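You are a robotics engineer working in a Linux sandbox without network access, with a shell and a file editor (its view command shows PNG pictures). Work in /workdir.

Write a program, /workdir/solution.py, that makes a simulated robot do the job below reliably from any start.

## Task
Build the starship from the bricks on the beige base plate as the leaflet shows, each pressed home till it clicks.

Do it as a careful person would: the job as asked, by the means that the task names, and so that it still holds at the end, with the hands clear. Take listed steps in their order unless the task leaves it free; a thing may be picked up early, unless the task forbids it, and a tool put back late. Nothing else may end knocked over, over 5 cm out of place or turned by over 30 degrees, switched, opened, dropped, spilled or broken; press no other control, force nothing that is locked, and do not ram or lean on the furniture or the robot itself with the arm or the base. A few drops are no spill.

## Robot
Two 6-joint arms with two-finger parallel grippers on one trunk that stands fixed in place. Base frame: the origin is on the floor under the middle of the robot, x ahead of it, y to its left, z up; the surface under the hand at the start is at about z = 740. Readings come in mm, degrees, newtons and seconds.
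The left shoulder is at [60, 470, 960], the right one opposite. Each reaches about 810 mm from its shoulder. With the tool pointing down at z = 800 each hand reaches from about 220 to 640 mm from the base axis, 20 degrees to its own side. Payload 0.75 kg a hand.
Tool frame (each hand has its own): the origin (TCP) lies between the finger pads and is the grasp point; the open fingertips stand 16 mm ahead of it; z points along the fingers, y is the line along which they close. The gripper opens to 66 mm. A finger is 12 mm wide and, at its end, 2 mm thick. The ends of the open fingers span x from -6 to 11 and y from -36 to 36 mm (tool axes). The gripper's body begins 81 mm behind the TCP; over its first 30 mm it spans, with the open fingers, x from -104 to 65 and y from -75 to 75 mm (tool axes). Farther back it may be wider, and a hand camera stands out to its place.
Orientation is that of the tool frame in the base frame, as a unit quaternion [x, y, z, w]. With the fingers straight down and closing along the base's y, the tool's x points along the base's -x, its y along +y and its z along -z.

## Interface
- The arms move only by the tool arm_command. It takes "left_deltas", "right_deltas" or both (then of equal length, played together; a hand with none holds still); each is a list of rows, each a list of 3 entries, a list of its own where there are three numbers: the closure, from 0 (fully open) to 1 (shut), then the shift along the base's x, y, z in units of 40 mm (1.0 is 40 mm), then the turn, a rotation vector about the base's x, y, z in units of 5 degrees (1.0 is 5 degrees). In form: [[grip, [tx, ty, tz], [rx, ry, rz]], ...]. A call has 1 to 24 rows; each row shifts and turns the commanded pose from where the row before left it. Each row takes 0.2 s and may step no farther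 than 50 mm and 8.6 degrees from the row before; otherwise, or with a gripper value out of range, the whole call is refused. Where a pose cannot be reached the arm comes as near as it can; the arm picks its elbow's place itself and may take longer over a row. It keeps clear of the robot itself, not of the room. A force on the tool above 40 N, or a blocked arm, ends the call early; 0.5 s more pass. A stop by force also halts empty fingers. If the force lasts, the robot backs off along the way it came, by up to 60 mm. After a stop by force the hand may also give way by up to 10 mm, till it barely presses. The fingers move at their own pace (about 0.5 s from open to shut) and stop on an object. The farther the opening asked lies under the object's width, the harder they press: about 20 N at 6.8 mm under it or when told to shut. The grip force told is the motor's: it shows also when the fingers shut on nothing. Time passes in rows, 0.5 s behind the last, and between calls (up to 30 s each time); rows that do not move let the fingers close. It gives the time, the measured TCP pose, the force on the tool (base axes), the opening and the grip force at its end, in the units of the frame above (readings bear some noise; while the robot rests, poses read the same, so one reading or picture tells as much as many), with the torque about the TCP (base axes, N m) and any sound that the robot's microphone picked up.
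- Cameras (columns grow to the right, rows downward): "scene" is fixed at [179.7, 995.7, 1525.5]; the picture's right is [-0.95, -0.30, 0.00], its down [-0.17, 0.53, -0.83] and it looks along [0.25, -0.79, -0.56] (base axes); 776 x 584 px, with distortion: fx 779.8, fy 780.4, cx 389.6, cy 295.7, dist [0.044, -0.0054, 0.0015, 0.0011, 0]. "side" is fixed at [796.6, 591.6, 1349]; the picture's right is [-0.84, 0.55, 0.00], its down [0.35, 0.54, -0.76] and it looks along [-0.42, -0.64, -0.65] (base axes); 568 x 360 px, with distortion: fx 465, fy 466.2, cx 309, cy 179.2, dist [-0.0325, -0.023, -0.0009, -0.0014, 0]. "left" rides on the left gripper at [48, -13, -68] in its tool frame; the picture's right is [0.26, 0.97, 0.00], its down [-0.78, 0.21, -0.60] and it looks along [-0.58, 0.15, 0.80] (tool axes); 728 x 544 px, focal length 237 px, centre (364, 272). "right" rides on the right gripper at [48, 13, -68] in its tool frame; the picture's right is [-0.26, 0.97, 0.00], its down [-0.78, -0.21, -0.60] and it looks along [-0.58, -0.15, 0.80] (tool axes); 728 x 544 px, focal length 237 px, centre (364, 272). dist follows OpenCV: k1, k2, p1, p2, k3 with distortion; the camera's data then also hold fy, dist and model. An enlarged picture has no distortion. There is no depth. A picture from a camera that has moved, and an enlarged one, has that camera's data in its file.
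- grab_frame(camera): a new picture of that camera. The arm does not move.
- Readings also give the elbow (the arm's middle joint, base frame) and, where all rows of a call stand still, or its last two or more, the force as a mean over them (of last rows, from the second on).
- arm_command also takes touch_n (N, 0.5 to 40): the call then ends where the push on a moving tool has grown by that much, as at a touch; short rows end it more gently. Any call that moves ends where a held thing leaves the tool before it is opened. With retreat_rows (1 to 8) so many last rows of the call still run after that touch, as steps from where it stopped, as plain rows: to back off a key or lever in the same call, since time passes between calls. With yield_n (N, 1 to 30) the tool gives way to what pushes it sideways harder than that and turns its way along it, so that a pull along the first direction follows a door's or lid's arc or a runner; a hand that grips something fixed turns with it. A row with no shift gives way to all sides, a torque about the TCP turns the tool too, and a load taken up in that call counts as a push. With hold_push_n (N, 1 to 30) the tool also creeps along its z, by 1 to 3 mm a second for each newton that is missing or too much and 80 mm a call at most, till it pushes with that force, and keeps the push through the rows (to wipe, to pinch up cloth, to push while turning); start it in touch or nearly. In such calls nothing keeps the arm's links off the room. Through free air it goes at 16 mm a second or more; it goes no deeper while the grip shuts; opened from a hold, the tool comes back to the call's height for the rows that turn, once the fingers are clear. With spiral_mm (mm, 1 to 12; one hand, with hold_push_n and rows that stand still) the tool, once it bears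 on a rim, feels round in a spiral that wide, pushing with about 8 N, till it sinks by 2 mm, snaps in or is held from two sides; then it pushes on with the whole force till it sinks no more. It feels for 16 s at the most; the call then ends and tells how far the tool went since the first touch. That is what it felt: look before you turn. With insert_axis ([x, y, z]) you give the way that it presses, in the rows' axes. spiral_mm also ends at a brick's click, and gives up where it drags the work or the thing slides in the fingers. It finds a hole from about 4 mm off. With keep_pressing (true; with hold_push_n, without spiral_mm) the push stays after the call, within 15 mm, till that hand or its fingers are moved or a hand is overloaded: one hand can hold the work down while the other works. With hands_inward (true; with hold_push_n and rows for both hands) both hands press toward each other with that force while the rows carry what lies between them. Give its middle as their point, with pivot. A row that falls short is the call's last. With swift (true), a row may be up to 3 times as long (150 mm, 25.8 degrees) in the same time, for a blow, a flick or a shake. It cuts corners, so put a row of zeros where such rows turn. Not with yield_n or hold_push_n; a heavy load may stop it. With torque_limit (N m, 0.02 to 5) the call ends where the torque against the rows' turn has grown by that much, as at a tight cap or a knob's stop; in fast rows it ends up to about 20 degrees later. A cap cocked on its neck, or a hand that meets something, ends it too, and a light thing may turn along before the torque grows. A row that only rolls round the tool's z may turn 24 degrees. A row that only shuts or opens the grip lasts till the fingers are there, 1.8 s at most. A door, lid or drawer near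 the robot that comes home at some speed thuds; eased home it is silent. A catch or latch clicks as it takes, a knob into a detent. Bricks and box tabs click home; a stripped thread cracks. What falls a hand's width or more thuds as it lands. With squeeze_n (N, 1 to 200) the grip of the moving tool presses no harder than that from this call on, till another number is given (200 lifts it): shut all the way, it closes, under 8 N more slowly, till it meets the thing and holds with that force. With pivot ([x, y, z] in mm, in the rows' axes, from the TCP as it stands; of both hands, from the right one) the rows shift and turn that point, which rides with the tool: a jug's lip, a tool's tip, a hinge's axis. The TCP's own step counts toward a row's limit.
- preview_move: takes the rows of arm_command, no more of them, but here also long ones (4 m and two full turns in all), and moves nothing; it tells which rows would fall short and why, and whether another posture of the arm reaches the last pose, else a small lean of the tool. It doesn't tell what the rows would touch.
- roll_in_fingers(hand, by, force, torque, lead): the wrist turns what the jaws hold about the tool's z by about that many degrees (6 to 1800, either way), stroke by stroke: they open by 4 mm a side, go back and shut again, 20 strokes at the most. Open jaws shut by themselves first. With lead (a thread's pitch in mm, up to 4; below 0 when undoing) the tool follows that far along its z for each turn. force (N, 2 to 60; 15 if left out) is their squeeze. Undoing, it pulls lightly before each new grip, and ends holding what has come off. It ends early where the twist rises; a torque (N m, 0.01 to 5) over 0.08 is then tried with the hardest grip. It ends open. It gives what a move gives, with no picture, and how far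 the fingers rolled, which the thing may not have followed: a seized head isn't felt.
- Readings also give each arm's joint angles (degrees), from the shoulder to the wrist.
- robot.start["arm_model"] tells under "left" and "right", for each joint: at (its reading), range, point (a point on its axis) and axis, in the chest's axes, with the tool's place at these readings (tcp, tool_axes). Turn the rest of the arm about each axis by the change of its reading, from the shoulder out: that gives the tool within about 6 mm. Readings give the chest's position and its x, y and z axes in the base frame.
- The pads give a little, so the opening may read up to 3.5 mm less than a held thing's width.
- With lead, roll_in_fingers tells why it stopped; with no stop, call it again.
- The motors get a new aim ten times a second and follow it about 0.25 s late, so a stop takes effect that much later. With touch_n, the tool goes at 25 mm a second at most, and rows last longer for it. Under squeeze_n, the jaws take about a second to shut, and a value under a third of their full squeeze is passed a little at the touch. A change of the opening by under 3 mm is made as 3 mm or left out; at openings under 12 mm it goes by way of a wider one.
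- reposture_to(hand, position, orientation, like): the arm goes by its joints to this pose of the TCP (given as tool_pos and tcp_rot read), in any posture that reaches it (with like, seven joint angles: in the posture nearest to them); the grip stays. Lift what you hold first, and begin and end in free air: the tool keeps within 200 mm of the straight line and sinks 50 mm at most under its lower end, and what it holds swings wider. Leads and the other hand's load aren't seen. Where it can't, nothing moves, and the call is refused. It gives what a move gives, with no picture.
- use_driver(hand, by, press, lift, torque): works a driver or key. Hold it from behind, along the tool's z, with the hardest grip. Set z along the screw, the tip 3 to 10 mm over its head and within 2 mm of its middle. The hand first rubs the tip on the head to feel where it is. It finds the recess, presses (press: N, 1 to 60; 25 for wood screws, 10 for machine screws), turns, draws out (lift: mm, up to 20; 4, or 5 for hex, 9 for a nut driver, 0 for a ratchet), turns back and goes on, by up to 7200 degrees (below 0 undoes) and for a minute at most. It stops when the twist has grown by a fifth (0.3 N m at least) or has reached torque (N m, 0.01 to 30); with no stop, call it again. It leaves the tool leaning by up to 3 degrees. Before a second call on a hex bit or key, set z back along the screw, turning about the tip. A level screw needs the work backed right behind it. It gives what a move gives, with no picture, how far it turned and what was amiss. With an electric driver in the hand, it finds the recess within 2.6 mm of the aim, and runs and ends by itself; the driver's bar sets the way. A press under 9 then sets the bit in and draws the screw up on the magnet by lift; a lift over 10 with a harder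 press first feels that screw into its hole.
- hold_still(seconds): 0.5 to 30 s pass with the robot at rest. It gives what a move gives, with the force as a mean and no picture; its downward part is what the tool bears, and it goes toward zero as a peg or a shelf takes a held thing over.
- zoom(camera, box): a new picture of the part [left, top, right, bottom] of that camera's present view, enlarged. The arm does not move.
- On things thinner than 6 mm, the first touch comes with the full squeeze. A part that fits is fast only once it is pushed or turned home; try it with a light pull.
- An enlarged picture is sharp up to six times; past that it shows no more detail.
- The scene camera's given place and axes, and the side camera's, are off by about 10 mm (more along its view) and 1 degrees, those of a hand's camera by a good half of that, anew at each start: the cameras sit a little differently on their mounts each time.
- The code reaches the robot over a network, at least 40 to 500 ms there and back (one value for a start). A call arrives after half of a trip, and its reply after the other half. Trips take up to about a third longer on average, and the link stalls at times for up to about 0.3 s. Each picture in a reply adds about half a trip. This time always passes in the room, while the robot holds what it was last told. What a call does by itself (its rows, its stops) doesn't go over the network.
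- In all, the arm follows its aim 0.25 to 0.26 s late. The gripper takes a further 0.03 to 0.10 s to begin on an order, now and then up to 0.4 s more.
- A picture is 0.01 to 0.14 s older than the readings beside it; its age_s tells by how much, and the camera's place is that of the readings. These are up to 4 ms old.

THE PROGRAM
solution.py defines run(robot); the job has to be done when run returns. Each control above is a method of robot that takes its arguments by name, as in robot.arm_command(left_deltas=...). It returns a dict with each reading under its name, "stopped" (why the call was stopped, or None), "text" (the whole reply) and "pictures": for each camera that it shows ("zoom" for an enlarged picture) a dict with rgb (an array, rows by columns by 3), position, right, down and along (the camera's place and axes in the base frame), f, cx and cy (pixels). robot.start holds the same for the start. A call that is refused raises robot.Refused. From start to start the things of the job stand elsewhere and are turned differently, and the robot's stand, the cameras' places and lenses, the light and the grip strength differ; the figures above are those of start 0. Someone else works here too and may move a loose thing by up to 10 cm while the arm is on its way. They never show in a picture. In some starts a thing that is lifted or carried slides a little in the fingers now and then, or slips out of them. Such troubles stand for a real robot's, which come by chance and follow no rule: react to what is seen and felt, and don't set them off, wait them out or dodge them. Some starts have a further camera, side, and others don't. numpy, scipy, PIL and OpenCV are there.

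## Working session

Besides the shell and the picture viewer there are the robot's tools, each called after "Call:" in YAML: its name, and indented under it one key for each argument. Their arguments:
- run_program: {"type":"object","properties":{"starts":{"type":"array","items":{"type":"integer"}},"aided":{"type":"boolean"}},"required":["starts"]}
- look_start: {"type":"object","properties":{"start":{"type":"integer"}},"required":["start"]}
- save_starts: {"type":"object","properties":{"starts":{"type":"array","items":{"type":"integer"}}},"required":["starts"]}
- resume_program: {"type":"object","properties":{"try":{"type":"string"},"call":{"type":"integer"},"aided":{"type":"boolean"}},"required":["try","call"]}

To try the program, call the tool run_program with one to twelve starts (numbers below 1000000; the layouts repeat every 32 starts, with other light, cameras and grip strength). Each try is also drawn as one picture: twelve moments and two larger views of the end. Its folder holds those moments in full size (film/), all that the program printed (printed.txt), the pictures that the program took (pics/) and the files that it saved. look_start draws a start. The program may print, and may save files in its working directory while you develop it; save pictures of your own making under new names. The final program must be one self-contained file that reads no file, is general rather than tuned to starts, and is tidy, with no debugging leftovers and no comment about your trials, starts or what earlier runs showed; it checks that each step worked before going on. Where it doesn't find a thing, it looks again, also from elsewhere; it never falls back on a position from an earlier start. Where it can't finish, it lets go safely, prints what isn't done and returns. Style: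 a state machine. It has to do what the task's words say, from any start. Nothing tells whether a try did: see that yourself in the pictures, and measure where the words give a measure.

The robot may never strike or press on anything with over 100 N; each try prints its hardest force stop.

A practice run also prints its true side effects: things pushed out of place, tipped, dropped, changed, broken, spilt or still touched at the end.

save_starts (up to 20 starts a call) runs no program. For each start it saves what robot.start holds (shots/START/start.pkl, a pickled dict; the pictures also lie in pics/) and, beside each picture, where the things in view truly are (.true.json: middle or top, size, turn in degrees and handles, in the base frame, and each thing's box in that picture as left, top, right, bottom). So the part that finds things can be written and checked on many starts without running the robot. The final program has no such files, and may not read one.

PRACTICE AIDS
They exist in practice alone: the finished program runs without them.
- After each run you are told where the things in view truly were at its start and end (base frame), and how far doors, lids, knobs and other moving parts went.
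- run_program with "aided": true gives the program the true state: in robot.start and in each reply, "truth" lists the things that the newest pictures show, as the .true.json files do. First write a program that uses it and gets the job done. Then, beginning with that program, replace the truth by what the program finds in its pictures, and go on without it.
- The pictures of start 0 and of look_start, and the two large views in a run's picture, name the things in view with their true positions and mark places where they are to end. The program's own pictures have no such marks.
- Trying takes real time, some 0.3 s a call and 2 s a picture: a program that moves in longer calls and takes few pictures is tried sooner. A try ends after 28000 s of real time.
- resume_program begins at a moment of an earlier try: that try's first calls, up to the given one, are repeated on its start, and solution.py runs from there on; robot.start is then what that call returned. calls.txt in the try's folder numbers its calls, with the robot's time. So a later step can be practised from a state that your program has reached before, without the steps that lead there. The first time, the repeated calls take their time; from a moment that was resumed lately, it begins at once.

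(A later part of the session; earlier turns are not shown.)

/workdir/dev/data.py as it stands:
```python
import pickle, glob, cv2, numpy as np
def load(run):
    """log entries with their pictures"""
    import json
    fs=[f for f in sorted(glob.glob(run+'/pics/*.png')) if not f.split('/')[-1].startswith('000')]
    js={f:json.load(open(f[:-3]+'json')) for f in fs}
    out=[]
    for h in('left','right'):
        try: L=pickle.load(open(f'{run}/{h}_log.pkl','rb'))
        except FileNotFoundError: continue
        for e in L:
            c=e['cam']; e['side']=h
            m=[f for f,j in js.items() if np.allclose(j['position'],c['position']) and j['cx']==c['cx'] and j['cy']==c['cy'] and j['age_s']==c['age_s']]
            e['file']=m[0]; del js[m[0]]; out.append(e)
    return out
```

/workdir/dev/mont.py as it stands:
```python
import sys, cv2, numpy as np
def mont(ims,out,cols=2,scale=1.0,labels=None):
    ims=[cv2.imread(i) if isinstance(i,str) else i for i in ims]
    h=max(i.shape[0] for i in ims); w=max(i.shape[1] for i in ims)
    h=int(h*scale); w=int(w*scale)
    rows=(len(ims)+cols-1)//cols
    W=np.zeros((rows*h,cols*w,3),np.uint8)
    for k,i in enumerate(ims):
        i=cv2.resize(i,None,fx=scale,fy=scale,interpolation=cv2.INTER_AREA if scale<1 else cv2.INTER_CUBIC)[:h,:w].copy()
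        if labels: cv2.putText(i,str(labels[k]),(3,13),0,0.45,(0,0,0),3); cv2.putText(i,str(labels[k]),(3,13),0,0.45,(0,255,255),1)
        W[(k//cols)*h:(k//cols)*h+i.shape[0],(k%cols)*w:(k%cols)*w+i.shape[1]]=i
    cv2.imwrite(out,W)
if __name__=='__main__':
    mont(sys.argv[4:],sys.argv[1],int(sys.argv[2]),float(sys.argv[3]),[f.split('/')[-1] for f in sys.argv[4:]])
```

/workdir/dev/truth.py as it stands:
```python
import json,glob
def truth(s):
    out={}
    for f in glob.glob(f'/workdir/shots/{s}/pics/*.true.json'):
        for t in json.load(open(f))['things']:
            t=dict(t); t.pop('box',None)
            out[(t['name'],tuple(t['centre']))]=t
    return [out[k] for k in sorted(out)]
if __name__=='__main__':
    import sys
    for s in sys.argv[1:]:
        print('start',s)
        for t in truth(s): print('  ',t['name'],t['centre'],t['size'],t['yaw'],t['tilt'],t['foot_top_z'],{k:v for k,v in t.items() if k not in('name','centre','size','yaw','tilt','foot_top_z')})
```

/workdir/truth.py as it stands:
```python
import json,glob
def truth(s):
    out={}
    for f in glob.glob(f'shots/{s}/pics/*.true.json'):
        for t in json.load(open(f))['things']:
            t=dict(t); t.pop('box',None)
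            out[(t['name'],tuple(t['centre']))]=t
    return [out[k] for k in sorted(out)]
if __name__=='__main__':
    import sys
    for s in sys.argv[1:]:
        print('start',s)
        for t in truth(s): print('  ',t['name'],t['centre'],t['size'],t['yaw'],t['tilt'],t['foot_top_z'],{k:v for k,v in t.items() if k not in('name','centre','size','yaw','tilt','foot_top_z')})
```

```bash
cd /workdir; sed -n 1,330p src/h_build.py
```

```text
# ---------------------------------------------------------------------------
# The state machine
# ---------------------------------------------------------------------------

TIME_LIMIT = 6000.0
CELLS = [np.array([x, y, BOARD_Z]) for y, xs in ((-450, (320, 480, 640)), (-150, (640, 480, 320)),
                                                 (150, (320, 480, 640)), (450, (640, 480, 320))) for x in xs]
BOTTOM = -Z * HEIGHT / 2
ENGAGED = 1.0               # how high a brick stands on its studs once they have entered it


def around(point, half_x, half_y):
    return point + box_corners((-half_x, -half_y, 0), (half_x, half_y, 0))


def backed_off(tool, distance):
    """The tool raised square to the line along which its fingers close."""
    return shifted(tool, distance * unit(Z - tool[:3, 1] * tool[2, 1]))


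@dataclass
class Seat:
    """How a brick stands to its place on the plate."""
    height: float
    riding: np.ndarray      # its offset, if it rides on the studs
    misfit: float           # its offset, if they have entered it
    yaw: float
    tilt: float


class Builder:
    """Each state is a method that returns the next state:

    calibrate_cameras > calibrate_arms > survey > identify > choose > inspect > grasp > weigh, then either
    set_down > choose, or approach > land > rub > press > release > verify (> tamp > verify) > choose.
    What is missing or dropped leads to search > survey; the last part, or the last try, leads to finish.
    """

    def __init__(self, robot):
        self.robot = robot
        self.arms = [Arm(robot, side) for side in ("left", "right")]
        self.arm, self.scene = self.arms[0], Scene()
        self.planner = Planner(self.scene, self.arms)
        self.tries = Counter()
        self.cells, self.spots, self.last_place = CELLS, [], None
        self.home = self.plan = self.correction = self.held = self.cell = self.seat = self.touched_at = None
        self.clicks = self.landing_height = 0

    def run(self):
        state = self.calibrate_cameras
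        while state is not None:
            try:
                state = state()
            except Dropped:
                state = self.dropped
            if state is not None and self.arm.reply["time"] > TIME_LIMIT:
                state = self.finish

    def again(self, name, limit):
        """Counts a try; tells whether it is within the limit."""
        self.tries[name] += 1
        return self.tries[name] <= limit

    # ---- Moving and looking ----

    def travel(self, target):
        load = [apply(self.held, self.plan.brick.shape.extremes)] if self.arm.loaded else []
        return any(self.arm.travel(target, self.scene.ceiling, load, clearance) for clearance in (20.0, 60.0))

    def park(self):
        target = pose(tool_rotation(0), (300, 400 * self.arm.sign, 980))
        if self.arm.tool[2, 3] < 900:
            self.travel(target)
        self.arm.swing(target)

    def use(self, arm):
        if arm is not self.arm:
            self.park()
            self.arm = arm

    def nearest_arm(self, point):
        return min(self.arms, key=lambda arm: np.linalg.norm(point - arm.chain.shoulder) - 15 * (arm is self.arm))

    def face(self, point, distance, tilt=12, swing=0.0):
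        """Takes the hand camera to where it sees a point from this distance, clear of the fingers."""
        arm, tools = self.arm, []
        for angle in range(tilt, 56, 3):
            rotation = tool_rotation(arm.chain.bearing(point) + swing, angle)
            tools.append(pose(rotation, point - rotation @ (distance * turn(-Y * 12) @ Z + arm.mount[:3, 3])))
        if not arm.loaded:
            arm.set_opening(FULL_OPENING)
        self.travel(tools[(arm.chain.strain(np.array(tools)).clip(max=HOPELESS) + 0.3 * np.arange(len(tools))).argmin()])

    def look(self, points):
        """A picture around the points, without the brick in the hand."""
        picture = self.arm.look(points)
        if self.arm.loaded:
            picture = picture.without([apply(self.arm.tool @ self.held, self.plan.brick.shape.extremes)], 0.5)
        return picture

    def find_plate(self):
        """Looks for the plate near its last place, then farther off. Returns the picture that shows it, or None."""
        scene = self.scene
        for distance, reach, swing in ((210, 25, 0), (330, 110, 0), (330, 110, -35), (330, 110, 35)):
            self.face(scene.plate[:3, 3], distance, swing=swing)
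            picture = self.look(around(scene.plate[:3, 3], 70 + reach, 70 + reach))
            fit = search_plate(picture, scene.parts(), levelled(scene.plate), reach)
            if fit.share > 0.5 and fit.outline > 0.5:
                if np.linalg.norm(difference(fit.pose, scene.plate)[:2]) > 30:
                    self.home = levelled(fit.pose)
                scene.plate = fit.pose
                return picture
        return None

    def track(self, picture, guess, wide):
        """Follows the plate in a picture from close by; a wide one shows enough of it to count studs."""
        parts = self.scene.parts()
        fit = track_plate(picture, parts, guess)
        if wide:
            fit = count_studs(picture, parts, fit, guess)
        if fit.share < 0.55 or (wide and fit.outline < 0.55):
            fit = max(fit, search_plate(picture, parts, guess, 20 if wide else 10), key=lambda f: f.score)
        if fit.share > 0.42:
            self.scene.plate = fit.pose
        return fit.share > 0.42

    def measure_hold(self, picture, guesses):
        """Finds how the brick sits in the fingers."""
        tool, brick = self.arm.tool, self.plan.brick
        steps = [np.zeros(6)] + [sign * step for step in np.diag([2.5, 0, 2.5, 0, 8, 0])[[0, 2, 4]] for sign in (1, -1)]
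        fits = []
        for step, guess in itertools.product(steps, guesses):
            fits.append(fit_brick(picture.unmasked(), brick, tool @ nudged(guess, step), self.arm.fingers()))
            if len(guesses) == 1 and fits[0].share > brick.share - 0.06:
                break
        fit = max(fits, key=lambda f: f.score)
        if fit.share > 0.4:
            self.held, brick.share = inverse(tool) @ fit.pose, fit.share
        return fit.share > 0.4

    def measure_seat(self, where, eye):
        """A picture tells depth less well than the rest, so the brick is taken along the line of sight."""
        into = inverse(self.scene.plate @ self.cell)
        bottom = apply(into @ where, BOTTOM) - BOTTOM
        sight = bottom + BOTTOM - apply(into, eye)
        riding, engaged = ((bottom - sight * (bottom[2] - height) / sight[2]) * (1, 1, 0) for height in (STUD_HEIGHT, ENGAGED))
        angles = turn_of((into @ where)[:3, :3])
        self.seat = Seat(bottom[2], into[:3, :3].T @ riding, np.linalg.norm(engaged), angles[2], np.linalg.norm(angles[:2]))

    def watch(self, wide=False):
        """Measures the held brick against its place on the plate, in one picture."""
        arm, shape, guess = self.arm, self.plan.brick.shape, self.scene.plate
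        brick_at = arm.tool @ self.held
        if self.touched_at is not None:
            guess = shifted(guess, (brick_at[:3, 3] - self.touched_at) * (0.5, 0.5, 0))
        near = pose(turn(Z * heading_of(-arm.tool[:3, 0])), apply(guess @ self.cell, BOTTOM))
        region = apply(guess, PLATE_CORNERS) if wide else apply(near, box_corners((-40, -40, 0), (25, 40, 0)))
        picture = arm.look(np.vstack([region, apply(brick_at, 1.2 * shape.corners)]))
        in_hand = self.measure_hold(picture, [self.held])
        brick_at = arm.tool @ self.held
        tracked = self.track(picture.without([apply(brick_at, shape.extremes)], 0.5), guess, wide)
        self.measure_seat(brick_at, picture.eye)
        self.touched_at = brick_at[:3, 3] if self.seat.height < 3 else None
        return in_hand and tracked

    def over_cell(self, lift, aside=0.0):
        """The tool's pose with the brick so far above the studs, and so far aside from the part that it abuts."""
        shift = aside * self.scene.away_from_neighbour(self.plan.part) + Z * (STUD_HEIGHT + lift)
        return self.scene.plate @ shifted(self.cell, shift) @ inverse(self.held)

    def let_go(self, opening, rise=40.0):
        arm = self.arm
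        arm.loaded = False
        arm.move_fingers(min(opening, FULL_OPENING))
        arm.glide(backed_off(arm.tool, rise), stride=10, learn=False)

    def note_brick(self, picture, spot, reach, known=None):
        """Puts the brick that a picture shows near a spot on record, in place of the known one. Returns it or None."""
        scene = self.scene
        brick = scene.identify(picture, spot, reach, known)
        if known in scene.bricks:
            scene.bricks.remove(known)
        if brick is None:
            self.last_place = spot
            return None
        if known is not None:
            brick.moves, brick.failed = known.moves, known.failed
        seen, brick.pose = brick.pose, scene.rested(brick, picture.eye)
        self.correction = seen[:3, 3] - brick.pose[:3, 3]
        scene.bricks.append(brick)
        return brick

    def note_released(self):
        """Looks where the brick lies that the hand has just let go."""
        brick = self.plan.brick
        brick.moves += 1
        place = brick.pose[:3, 3]
        found = self.note_brick(self.arm.look(around(place, 50, 50)), place, 20, brick)
        return self.choose if found else self.search

    # ---- States: getting to know the robot and the table ----

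    def calibrate_cameras(self):
        for self.arm in self.arms:
            self.park()
        for self.arm in self.arms:
            for heading in (0, 40, -40):
                self.arm.swing(pose(tool_rotation(heading, 0.4 * abs(heading)), (300, 400 * self.arm.sign, 980)))
                if self.arm.calibrate_camera():
                    break
        return self.calibrate_arms

    def calibrate_arms(self):
        """Both arms look at the plate from several sides; their joint readings are corrected to agree."""
        if not self.again("calibrate", 4):
            return self.finish
        scene, views, misfits = self.scene, [], []
        scene.plate, turned = None, 20 * (self.tries["calibrate"] - 1)
        for arm in sorted(self.arms, key=lambda arm: arm is not self.arm):
            self.use(arm)
            arm.set_opening(FULL_OPENING)
            self.travel(pose(tool_rotation((turned - 30) * arm.sign, 10), (430 - 2 * turned, 100 * arm.sign, 1030)))
            spotted = spot_plate(arm.zoom([0, 0, *arm.lens.size]))
            if spotted is not None and scene.plate is not None:
                spotted = max(spotted @ yawed((0, 90, 180, 270)), key=lambda p: p[:3, 0] @ scene.plate[:3, 0])
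            scene.plate = scene.plate if spotted is None else spotted
            if scene.plate is None:
                return self.calibrate_arms
            for distance, tilt, swing in ((290, 0, 0), (210, 10, -40), (210, 10, 40), (240, 30, 0), (180, -10, 0)):
                reach = 20 if sum(view[0] is arm for view in views) > 1 else 40
                self.face(scene.plate[:3, 3], distance, tilt, swing)
                picture = arm.look(apply(scene.plate, PLATE_CORNERS * (0.9 + reach / 100)))
                fit = search_plate(picture, scene.parts(), scene.plate, reach)
                if fit.share > 0.5:
                    views.append((arm, arm.joints, inverse(picture.camera) @ fit.pose))
                    scene.plate, misfits = calibrate_joints(self.arms, views, scene.plate)
        if min(sum(view[0] is arm for view in views) for arm in self.arms) < 3 or np.median(misfits) > 3.5:
            return self.calibrate_arms
        return self.survey

    def survey(self):
        """Charts the table, or a part of it, and marks the spots where something small lies."""
        scene, chart, searches = self.scene, Chart(), self.tries["search"]
        for cell in sorted(self.cells, key=lambda cell: cell[1] * self.arm.sign < 0):
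            self.use(self.nearest_arm(cell))
            self.face(cell, 330, 0, -(0.5, 0.0, 1.0)[searches % 3] * self.arm.chain.bearing(cell))
            chart.add(self.arm.look(around(cell, 125, 160)), cell)
        if scene.board is None and not scene.take_over(chart):
            return self.search
        ignored = scene.clutter | chart.filled(apply(scene.plate, PLATE.corners), 8)
        self.spots += [spot for spot in chart.spots(ignored, 0.05 if searches < 2 else 0.02)[:45]
                       if searches > 1 or np.linalg.norm(scene.board_corners - spot, axis=1).min() > 12]
        return self.identify

    def identify(self):
        """Looks closely at each spot that no known brick explains."""
        scene, searches = self.scene, self.tries["search"]
        distance, span, swing = (160, 60, 30 * (searches % 3 - 1)) if searches else (240, 150, 0)
        while True:
            self.spots = [spot for spot in self.spots if searches == 4 or not scene.explains(spot)]
            if not self.spots:
                return self.choose if self.home is not None else self.lay_out
            first = min(self.spots, key=lambda spot: np.linalg.norm(spot - self.arm.tool[:3, 3])
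                        + 1000 * (self.nearest_arm(spot) is not self.arm))
            near = [np.linalg.norm(spot - first) < span for spot in self.spots]
            group = list(itertools.compress(self.spots, near))
            self.spots = [spot for spot, taken in zip(self.spots, near) if not taken]
            self.use(self.nearest_arm(first))
            self.face((np.min(group, axis=0) + np.max(group, axis=0)) / 2, distance, swing=swing)
            for spot in group:
                if searches == 4 or not scene.explains(spot):
                    self.note_brick(self.arm.look(around(spot, 45, 45)), spot, 20)

    def lay_out(self):
        """Chooses which way the ship points on the plate, and where the plate is kept while it is built."""
        self.scene.plate, self.home = self.planner.lay_out()
        return self.choose

    def search(self):
        """Looks again for what is missing: first near its last place, then everywhere, at last afresh."""
        if not self.again("search", 6):
            return self.finish
        scene, searches, place = self.scene, self.tries["search"], self.last_place
        doubtful = [brick for brick in scene.bricks if searches in (3, 5) or scene.doubts(brick)]
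        scene.bricks = [brick for brick in scene.bricks if brick not in doubtful]
        self.spots = [brick.pose[:3, 3] for brick in doubtful] + [place] * (place is not None)
        self.cells = CELLS
        if searches == 1:
            self.cells = [cell for cell in CELLS if place is not None and (np.abs(cell - place)[:2] < (170, 240)).all()]
        self.use(self.nearest_arm(scene.plate[:3, 3]))
        picture = self.find_plate()
        if picture is not None:
            self.spots += scene.strays(picture)
        return self.survey

    # ---- States: taking a brick ----

    def choose(self):
        """Picks the easiest part of the step that is due, unless another brick has to be moved first."""
        scene, self.last_place = self.scene, None
        left = [part for part in LEAFLET if part not in scene.built]
        if not left or not self.again("choose", 25):
            return self.finish
        options = [(brick, part) for part in left for brick in scene.bricks
                   if part.step == left[0].step and same_kind(brick, part)]
        strays = [brick for brick in scene.bricks if scene.on_plate(brick)]
        if strays:
            options = [option for option in options if strays == [option[0]]] or [(brick, None) for brick in strays]
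        plans = [plan for plan in itertools.starmap(self.planner.picking, options) if plan.cost < np.inf]
        if not plans:
            return self.search
        self.plan = min(plans, key=lambda plan: plan.cost + 0.3 * (plan.arm is not self.arm))
        if self.plan.cramped and self.again("clear", 3):
            plans = [self.planner.picking(brick, None) for brick in scene.neighbours(self.plan.brick)]
            self.plan = min([plan for plan in plans if plan.cost < np.inf and not plan.cramped],
                            key=lambda plan: plan.cost, default=self.plan)
        self.tries["inspect"] = 0
        return self.inspect

    def inspect(self):
        """Makes sure of the brick from just above it, and plans the grip anew."""
        plan, place = self.plan, self.plan.brick.pose[:3, 3]
        self.use(plan.arm)
        self.arm.set_opening(min(max(plan.opening, 44.0), FULL_OPENING))
        self.travel(backed_off(plan.brick.pose @ plan.askew, 32))
        brick = self.note_brick(self.arm.look(around(place, 42, 42)), place, 16, plan.brick)
        if brick is None:
            return self.search
```

```bash
cd /workdir; sed -n 331,800p src/h_build.py; cat dev/trace.py dev/short.py dev/see.py
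```

```text
        if not same_kind(brick, plan.brick):
            return self.choose
        self.plan = self.planner.picking(brick, plan.part, self.arm)
        if self.plan.cost == np.inf or self.plan.cramped > plan.cramped:
            return self.choose
        change = difference(brick.pose @ self.plan.askew, plan.brick.pose @ plan.askew)
        if self.plan.arm is self.arm and np.linalg.norm(change[3:]) < 20:
            return self.grasp
        return self.inspect if self.again("inspect", 3) else self.choose

    def grasp(self):
        plan, arm, brick = self.plan, self.arm, self.plan.brick
        seen = shifted(brick.pose, self.correction)
        arm.glide(backed_off(seen @ plan.askew, 28), pause=0)
        arm.move_fingers(min(plan.opening, FULL_OPENING))
        for height in (13.0, 1.0):
            arm.glide(backed_off(seen @ plan.askew, height), stride=5)
            fit = fit_brick(arm.look(apply(seen, 1.6 * brick.shape.corners)).unmasked(), brick, seen, arm.fingers())
            if fit.share < 0.4:
                return self.missed
            seen = pose(seen[:3, :3], fit.pose[:3, 3])
        arm.settle(seen @ plan.askew, TIPS, np.array([1.5, 1.5, 0.8, 2.5, 2.5, 4]), rounds=5)
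        arm.move_fingers(0.0)
        if arm.opening < 7:
            return self.missed
        self.held, self.correction = inverse(plan.held), inverse(arm.tool) @ seen
        self.scene.bricks.remove(brick)
        arm.loaded = True
        return self.weigh

    def missed(self):
        plan = self.plan
        plan.brick.failed.append(plan.brick.pose @ plan.askew)
        self.let_go(plan.opening)
        return self.note_released()

    def weigh(self):
        """Lifts the brick, sees how it sits in the fingers, and decides whether it can be pressed on like that."""
        plan, arm, brick = self.plan, self.arm, self.plan.brick
        taken_at = arm.tool
        arm.glide(shifted(taken_at, Z * 28), stride=7)
        picture = arm.look(apply(arm.tool @ self.held, 1.6 * brick.shape.corners))
        if not self.measure_hold(picture, [self.held, self.correction]):
            arm.glide(taken_at, stride=7)
            return self.missed
        if plan.part is None:
            return self.set_down
        cost, self.cell = (column[0] for column in self.planner.placing(arm, inverse(self.held)[None], plan.part))
        if cost > SET_DOWN and cost > self.planner.setting_down(arm, brick, self.held, plan.part)[0]:
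            return self.set_down
        self.clicks, self.tries["land"], self.tries["press"], self.tries["tamp"] = arm.clicks, 0, 0, 0
        return self.approach

    def set_down(self):
        """Puts the brick on a free spot, turned so that it is easier to take from there."""
        arm, brick = self.arm, self.plan.brick
        target = self.planner.setting_down(arm, brick, self.held, self.plan.part)[1]
        self.travel(shifted(target, Z * 14))
        arm.glide(shifted(target, -Z), stride=4, learn=False)
        brick.pose = arm.tool @ self.held
        self.let_go(arm.opening + 12)
        brick.pose = self.scene.fallen(brick)
        return self.note_released()

    def dropped(self):
        """The brick has left the fingers: it is looked for below them."""
        self.last_place = np.r_[apply(self.arm.tool, self.held[:3, 3])[:2], BOARD_Z + 5]
        self.let_go(RELEASE_OPENING)
        self.tries["search"] = 0
        return self.search

    # ---- States: pressing it on ----

    def approach(self):
        self.touched_at = None
        if self.again("land", 7):
            self.travel(self.over_cell(35))
            if self.watch(wide=True):
                return self.land
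            if self.find_plate() is not None and self.tries["land"] < 3:
                return self.approach
        return self.set_down

    def land(self):
        """Comes down on the studs; beside another part, it comes down clear of it and then moves up to it."""
        arm, self.touched_at = self.arm, None
        if not self.again("land", 7):
            return self.set_down
        if self.seat.height < 8:
            arm.glide(shifted(arm.tool, Z * 12), stride=6, pause=0, learn=False)
        arm.glide(self.over_cell(12, 3.0), stride=8, pause=1)
        if not self.watch():
            return self.approach
        arm.glide_through([self.over_cell(4, 3.0), self.over_cell(1.5, -0.8), self.over_cell(-2.5, -0.8)],
                          stride=3, pause=1, learn=False)
        if not self.watch():
            return self.approach
        self.landing_height, self.tries["rub"] = self.seat.height, 0
        return self.rub

    def rub(self):
        """Twists the brick to and fro on the studs, under a light load, till they enter it."""
        seat, shape = self.seat, self.plan.brick.shape
        if np.linalg.norm(seat.riding) > 2.4 or seat.height > 5 or seat.tilt > 6 or not self.again("rub", 7):
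            return self.land
        toward = -0.3 * self.scene.plate[:3, :3] @ self.scene.away_from_neighbour(self.plan.part)
        shift = toward - seat.riding - 1.5 * Z * (seat.height > 2.4)
        self.arm.wiggle(apply(self.held, BOTTOM), shift, -seat.yaw, min(7 - shape.length / 2, 6))
        if not self.watch():
            return self.approach
        if self.seat.misfit < 0.45 and (seat.misfit < 0.45 or self.seat.height < min(self.landing_height, 1.9) - 0.3):
            return self.press
        return self.rub

    def press(self):
        """Counts the studs once more, then presses harder and harder till the brick clicks or slides in the fingers."""
        arm, held, point = self.arm, self.held, apply(self.held, BOTTOM)
        if not self.watch(wide=True) or self.seat.misfit > 2:
            return self.approach
        slid = False
        for force in (20, 26, 31, 35):
            arm.push(-Z * force, point)
            if arm.clicks > self.clicks:
                break
            slid = not self.watch() or np.linalg.norm(difference(self.held, held)[:3]) > 1.0
            if slid:
                break
        arm.push(-Z * 3, point)
        if arm.clicks == self.clicks and not slid and self.again("press", 1) and self.watch():
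            return self.rub
        return self.release

    def release(self):
        """Lets go; if the plate has wandered and the brick is fast, it first slides the plate back by the brick."""
        arm, scene, shape = self.arm, self.scene, self.plan.brick.shape
        drift = difference(self.home, scene.plate) * (1, 1, 0, 0, 0, 1)
        if arm.clicks > self.clicks and (np.linalg.norm(drift[:2]) > 12 or abs(drift[5]) > 7):
            on_hand = inverse(arm.tool) @ scene.plate
            arm.glide(nudged(scene.plate, drift) @ inverse(on_hand), stride=3, learn=False)
            scene.plate = arm.tool @ on_hand
        self.plan.brick.pose = arm.tool @ self.held
        self.let_go(RELEASE_OPENING + 2 * (shape.form == "round"))
        return self.verify

    def verify(self):
        """A part is done when it has clicked and is seen in its place."""
        arm, scene, brick = self.arm, self.scene, self.plan.brick
        picture = arm.look(apply(scene.plate, PLATE_CORNERS))
        if not self.track(picture.without([apply(brick.pose, brick.shape.extremes)], 1.0), scene.plate, True):
            picture = self.find_plate()
            if picture is None:
                return self.finish
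        fit = fit_brick(picture, brick, scene.plate @ self.cell, [(s, scene.plate @ p, 0.0) for s, p in scene.parts()[1:]])
        self.measure_seat(fit.pose, picture.eye)
        in_place = fit.share > 0.4 and self.seat.misfit < 1.5 and abs(self.seat.yaw) < 6 and self.seat.tilt < 8
        if in_place and arm.clicks > self.clicks:
            scene.built.append(self.plan.part)
            self.tries.clear()
            return self.choose
        if in_place and self.again("tamp", 2):
            return self.tamp
        return self.note_released()

    def tamp(self):
        """Presses on the top of the brick with the fingertips."""
        arm, shape = self.arm, self.plan.brick.shape
        rotation = inverse(self.held)[:3, :3]
        corners = np.array([[x, 0, TIP] for x in TIP_X])
        share = np.clip(0.5 + np.diff(corners @ rotation.T, axis=0)[0, 2] / -3, 0, 1)
        point = corners[0] + share * (corners[1] - corners[0])
        top = np.r_[shape.studs.mean(0), HEIGHT / 2 + STUD_HEIGHT + ENGAGED]
        target = self.scene.plate @ self.cell @ pose(rotation, top - rotation @ point)
        arm.move_fingers(6.4)
        arm.glide(shifted(target, Z * 6), stride=8)
        arm.settle(shifted(target, Z * 4), point, np.array([1.5, 1.2, 2.5, 3, 3, 5]), rounds=4)
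        arm.glide(shifted(target, -Z * 2), stride=3, learn=False)
        for force in (24, 31, 37, 46):
            if not arm.push(-Z * force, point) or arm.clicks > self.clicks:
                break
        arm.push(np.zeros(3), point, Z * 3)
        self.plan.brick.pose = self.scene.plate @ self.cell
        arm.glide(shifted(target, Z * 34), stride=10, learn=False)
        arm.move_fingers(44.0)
        return self.verify

    def finish(self):
        """Puts down what is held, takes the hands away and tells what is not done."""
        if self.arm.loaded:
            self.set_down()
        self.park()
        for part in LEAFLET:
            if part not in self.scene.built:
                print(f"Not done: {part}.")


def run(robot):
    Builder(robot).run()


# ---- development only: logging ----
import pickle, time, traceback
np.set_printoptions(precision=1, suppress=True, linewidth=220)
LOG = open('log.txt', 'w'); PICS = []; T0 = time.time(); CALLS = [0]; TAG = ['']; B = [None]; STATS = Counter()
STOP_AFTER = 99
def log(*a):
    print('[%d]' % CALLS[0], *a, file=LOG); LOG.flush()
def wrap_(cls, name):
    def deco(f):
        inner = getattr(cls, name)
        def g(self, *a, **k): return f(inner, self, *a, **k)
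        g.__name__ = name; setattr(cls, name, g)
    return deco
def bname(b): return '%s %s' % (b.colour, b.shape.name)
def tilt_of(T): return np.degrees(np.arctan2(-T[2, 0], -T[2, 2]))
def scene_state():
    b = B[0]; s = b.scene
    return dict(plate=s.plate, built=[LEAFLET.index(p) for p in s.built], bricks=[(k.colour, k.shape.name, k.pose) for k in s.bricks], held=b.held, cell=b.cell, loaded=b.arm.loaded,
                brick=b.plan and (b.plan.brick.colour, b.plan.brick.shape.name, b.plan.brick.pose))
@wrap_(Arm, 'zoom')
def _(inner, self, box):
    p = inner(self, box); CALLS[0] += 1
    PICS.append(dict(n=CALLS[0], side=self.side, focal=p.focal, centre=p.centre, camera=p.camera, tool=self.tool, opening=self.opening,
                     joints=self.joints.copy(), offsets=self.offsets.copy(), mount=self.mount.copy(), tag=TAG[0], before=scene_state()))
    return p
@wrap_(Arm, 'note')
def _(inner, self, reply):
    if reply is not self.robot.start: CALLS[0] += 1
    inner(self, reply)
    if reply.get('heard'): log('     HEARD', reply['heard'])
    if reply.get('stopped'): log('     STOPPED', reply['stopped'][:110]); STATS['stop'] += 1
    extra = {k: v for k, v in reply.items() if not k.startswith(('left', 'right', 'chest', 'text', 'time', 'truth', 'pictures', 'arm_model', 'heard', 'stop')) and v}
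    if extra: log('     reply', str(extra)[:300])
@wrap_(Arm, 'travel')
def _(inner, self, target, *a):
    r = inner(self, target, *a); m = self.miss(target, TIPS)
    if np.linalg.norm(m[:3]) > 6 or np.linalg.norm(m[3:]) > 3: log('     travel miss', m, 'joints', self.joints.round())
    return r
@wrap_(Arm, 'settle')
def _(inner, self, target, point, *a, **k):
    n = CALLS[0]; r = inner(self, target, point, *a, **k); log('   settle', r, CALLS[0] - n, self.miss(target, point)); return r
@wrap_(Arm, 'push')
def _(inner, self, force, *a, **k):
    r = inner(self, force, *a, **k); log('   push', -force[2], 'F', self.reading('force')); return r
@wrap_(Arm, 'calibrate_camera')
def _(inner, self):
    r = inner(self); log('   camera', r, difference(self.mount, self.told_mount)); return r
@wrap_(Scene, 'identify')
def _(inner, self, picture, spot, reach, known=None):
    t = time.process_time(); r = inner(self, picture, spot, reach, known)
    PICS[-1].update(spot=spot, reach=reach, found=r and (r.colour, r.shape.name, r.pose))
    log('   id', spot.round(), 'none' if r is None else '%s %.2f %s down %s' % (bname(r), r.share, r.pose[:3, 3] - spot, -r.pose[2, :3]), '%.1fs' % (time.process_time() - t))
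    return r
@wrap_(Builder, 'track')
def _(inner, self, picture, guess, wide):
    r = inner(self, picture, guess, wide); f = rate_pose(picture, self.scene.parts(), self.scene.plate)
    PICS[-1].update(plate=self.scene.plate); TRACK[0] = 'pl %.2f %.2f %s' % (f.share, f.outline, difference(self.scene.plate, guess)[[0, 1, 2, 5]]) + (' LOST' * (not r))
    return r
TRACK = ['']
@wrap_(Builder, 'measure_hold')
def _(inner, self, picture, guesses):
    r = inner(self, picture, guesses); PICS[-1].update(fit=self.arm.tool @ self.held); d = difference(self.held, guesses[0])
    if len(guesses) > 1 or not r or np.linalg.norm(d[:3]) > 0.7: log('   hold', r, '%.2f' % self.plan.brick.share, d, 'w', self.arm.opening, self.arm.reading('grip_force'))
    return r
@wrap_(Builder, 'measure_seat')
def _(inner, self, where, eye):
    inner(self, where, eye); s = self.seat; PICS[-1].update(fit=where); R = turn(-Z * heading_of(-self.arm.tool[:3, 0]))
    log('   seat h %.2f' % s.height, 'ride', (R @ s.riding)[:2], 'mis %.2f yaw %.1f tilt %.1f' % (s.misfit, s.yaw, s.tilt), 'b %.2f' % self.plan.brick.share, TRACK[0], 'Fz', self.arm.reading('force')[2])
@wrap_(Builder, 'find_plate')
def _(inner, self):
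    old = self.scene.plate; r = inner(self); log('   find_plate', r is not None, difference(self.scene.plate, old)); return r
@wrap_(Planner, 'setting_down')
def _(inner, self, arm, *a):
    r = inner(self, arm, *a); log('   setting_down %.1f' % r[0], r[1][:3, 3].round(), 'tilt %d heading %d' % (tilt_of(r[1]), heading_of(-r[1][:3, 0]))); return r
def traced(name):
    @wrap_(Builder, name)
    def _(inner, self):
        B[0] = self; TAG[0] = name; STATS[name] += 1; p = self.plan; info = ''
        if name in ('inspect', 'grasp'):
            T = p.brick.pose @ p.askew
            info = '%s for %s at %s: %s cost %.1f%s tilt %d heading %d twist %d opening %d' % (bname(p.brick), p.part and LEAFLET.index(p.part), p.brick.pose[:3, 3].round(), p.arm.side, p.cost, '!' * int(p.cramped), tilt_of(T), heading_of(-T[:3, 0]), np.linalg.norm(difference(p.held, p.askew)[3:]), p.opening)
            if name == 'grasp': info += ' corr %s' % self.correction
        if name == 'approach': info = 'cost %.1f' % self.planner.placing(self.arm, inverse(self.held)[None], p.part)[0][0]
        if name == 'choose':
            info = 'built %d, loose %d' % (len(self.scene.built), len(self.scene.bricks))
            if self.home is not None: info += ' drift %s' % difference(self.scene.plate, self.home)[[0, 1, 5]]
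            if len(self.scene.built) >= STOP_AFTER: return self.finish
        if name == 'survey': info = '%s %s' % (self.arms[0].offsets, self.arms[1].offsets)
        if name != 'rub': log(name.upper(), 't=%d' % self.arm.reply['time'], info)
        r = inner(self)
        if name == 'lay_out':
            log('   home', difference(self.home, self.scene.plate), 'cost %.1f' % self.planner.plate_cost(self.home), 'missing', [bname(p) for p in LEAFLET if sum(same_kind(p, b) for b in self.scene.bricks) < sum(same_kind(p, q) for q in LEAFLET)])
            s = self.scene; pickle.dump((s.board, s.rim, s.clutter, s.ground, s.board_corners), open('scene.pkl', 'wb'))
        return r
for name_ in 'calibrate_cameras calibrate_arms survey identify lay_out search choose inspect grasp missed weigh set_down dropped approach land rub press release verify tamp finish'.split(): traced(name_)
def run(robot):
    b = Builder(robot); B[0] = b
    try: b.run()
    except Exception: log(traceback.format_exc()); print('CRASH', traceback.format_exc()[-300:])
    finally:
        pickle.dump(PICS, open('pics.pkl', 'wb'))
        line = 'built %d t=%d real=%d ' % (len(b.scene.built), b.arm.reply['time'], time.time() - T0) + ' '.join('%s=%d' % (k, STATS[k]) for k in 'grasp missed set_down dropped search land rub press tamp stop'.split())
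        log(line); print(line)
STOP_AFTER = 3
def _finish(self):
    if self.arm.loaded: self.set_down()
    self.park()
Builder.finish = _finish
"""see.py RUN_START n1 n2 ... : pictures of a run with the fits drawn in"""
from env import *
def parts_of(m): return [(PLATE,np.eye(4))]+[(LEAFLET[k].shape,LEAFLET[k].cell) for k in m['before']['built']]
def overlay(m,plain=False):
    p=picture_of(m); im=np.clip(p.rgb[...,::-1],0,255).astype(np.uint8).copy()
    if plain: return im
    if 'plate' in m: draw(p,parts_of(m),m['plate'],im,(255,255,0))
    if 'fit' in m: draw(p.unmasked(),[(SHAPES[m['before']['brick'][1]],np.eye(4))],m['fit'],im)
    if m.get('found'): draw(p,[(SHAPES[m['found'][1]],np.eye(4))],m['found'][2],im)
    if 'spot' in m: cv2.circle(im,tuple(np.int32(p.project(m['spot']))),4,(0,255,255),1)
    return im
def metas(name): return {m['n']:m for m in run_pics('/workdir/runs/'+name)}
if __name__=='__main__':
    ims=[];L=[]; plain='-p' in sys.argv; cols=3; scale=0.66
    for a in sys.argv[1:]:
        if a.startswith('-c'): cols=int(a[2:]); scale=min(1,2/cols)
        elif a=='-p': pass
        elif '_' in a: M=metas(a); run=a
        else: m=M[int(a)]; ims.append(overlay(m,plain)); L.append('%s %s %s'%(run.split('start')[1],a,m['tag']))
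    mont(ims,'/tmp/v.png',cols,scale,L)
```

```bash
cd /workdir; ls runs; for d in runs/022_*; do echo $d; tail -1 $d/log.txt; tail -1 $d/calls.txt | cut -c1-150; done; for r in 017 018 019 020 021; do for d in runs/${r}_*; do echo $d $(stat -c %y $d/calls.txt | cut -c12-19) $(tail -1 $d/calls.txt | cut -c1-60); done; done; cat dev/env.py
```

```text
003_start6
004_start6
005_start12
005_start6
005_start7
006_start0
006_start1
006_start11
006_start13
006_start15
006_start17
006_start18
006_start2
006_start21
006_start26
006_start31
006_start9
007_start13
007_start6
007_start7
008_start0
008_start13
008_start6
009_start0
009_start10
009_start7
010_start0
011_start0
011_start13
011_start6
012_start0
012_start6
012_start7
013_start6
014_start13
014_start6
015_start0
015_start13
015_start6
016_start0
016_start6
016_start7
017_start0
017_start6
018_start0
018_start6
019_start6
020_start0
020_start6
021_start1
021_start11
021_start12
021_start13
021_start17
021_start18
021_start2
021_start21
021_start26
021_start9
022_start0
022_start13
022_start9
runs/022_start0
[434] built 1 t=1021 real=1855 grasp=13 missed=8 set_down=3 dropped=2 search=3 land=1 rub=2 press=1 tamp=1 stop=3
434 1021.8 s reposture_to
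runs/022_start13
[983] built 0 t=2222 real=4270 grasp=22 missed=0 set_down=22 dropped=0 search=2 land=17 rub=28 press=2 tamp=0 stop=0
983 2222.1 s reposture_to
runs/022_start9
[915] built 1 t=2006 real=2747 grasp=26 missed=0 set_down=25 dropped=0 search=0 land=3 rub=4 press=2 tamp=0 stop=0
915 2006.7 s reposture_to
runs/017_start0 00:00:00 157 269.7 s hold_still
runs/017_start6 00:00:00 157 251.0 s hold_still
runs/018_start0 00:00:00 213 367.7 s arm_command
runs/018_start6 00:00:00 210 337.2 s arm_command
runs/019_start6 00:00:00 162 144.7 s reposture_to
runs/020_start0 00:00:00 184 295.6 s arm_command
runs/020_start6 00:00:00 197 301.1 s arm_command
runs/021_start1 00:00:00 95 92.0 s reposture_to
runs/021_start11 00:00:00 97 119.5 s reposture_to
runs/021_start12 00:00:00 99 95.0 s reposture_to
runs/021_start13 00:00:00 97 106.4 s reposture_to
runs/021_start17 00:00:00 97 114.9 s reposture_to
runs/021_start18 00:00:00 95 125.6 s reposture_to
runs/021_start2 00:00:00 101 113.3 s reposture_to
runs/021_start21 00:00:00 28 43.2 s zoom
runs/021_start26 00:00:00 99 129.0 s reposture_to
runs/021_start9 00:00:00 97 114.5 s reposture_to
import glob, pickle, json, time, sys, os
for _f in sorted(glob.glob('/workdir/src/*.py')): exec(compile(open(_f).read(),_f,'exec'))
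from data import load
from mont import mont
from truth import truth
np.set_printoptions(precision=2,suppress=True,linewidth=170)
def campose(c):
    return pose(Rotation.from_matrix(np.array([c['right'],c['down'],c['along']]).T).as_matrix(),c['position'])
def pic_of(e):
    c=e['cam']; return Picture(cv2.imread(e['file'])[...,::-1].copy(),c['f'],(c['cx']-0.5,c['cy']-0.5),campose(c))
def reading(e):
    h=e['side']; return pose(Rotation.from_quat(e['last'][h+'_tcp_rot']).as_matrix(),e['last'][h+'_tool_pos'])
def draw(pic,parts,where,im=None,col=(255,0,255),blockers=(),gain=1):
    if im is None: im=np.clip(np.float32(pic.rgb[...,::-1])*gain,0,255).astype(np.uint8).copy()
    P=visible_edges(pic,parts,where,blockers)[0]
    for u in pic.project(apply(where,P)):
        x,y=np.round(u).astype(int)
        if 0<=x<im.shape[1] and 0<=y<im.shape[0]: im[y,x]=col; im[y,min(x+1,im.shape[1]-1)]=col
    return im
def run_pics(folder):
    metas=pickle.load(open(folder+'/pics.pkl','rb')); files=sorted(glob.glob(folder+'/pics/*_zoom.png'),key=lambda f:int(os.path.basename(f).split('_')[0]))
    for m,f in zip(metas,files): m['file']=f
    return metas
def picture_of(m):
    p=Picture(brightened(cv2.imread(m['file'])[...,::-1]),m['focal'],m['centre'],m['camera'])
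    return p.without([apply(m["tool"],finger_corners(m["opening"],k,65.0)) for k in (-1,1)],0.5)
    for side in (-1,1):
        c=p.project(apply(m['tool'],finger_corners(m['opening'],side,45.0))); o=cv2.convexHull(np.int32(c.clip(-9999,9999)))
        cv2.fillConvexPoly(p.free,o,0); cv2.polylines(p.free,[o],True,0,int(p.focal/60)+1)
    return p
def fingers_of(m): return [(Solid(finger_corners(m['opening'],s,45.0),spacing=99),m['tool'],0.5) for s in (-1,1)]
def shape_named(n):
    return next(s for s in SHAPES.values() if s.form+str(s.length)==n)
```

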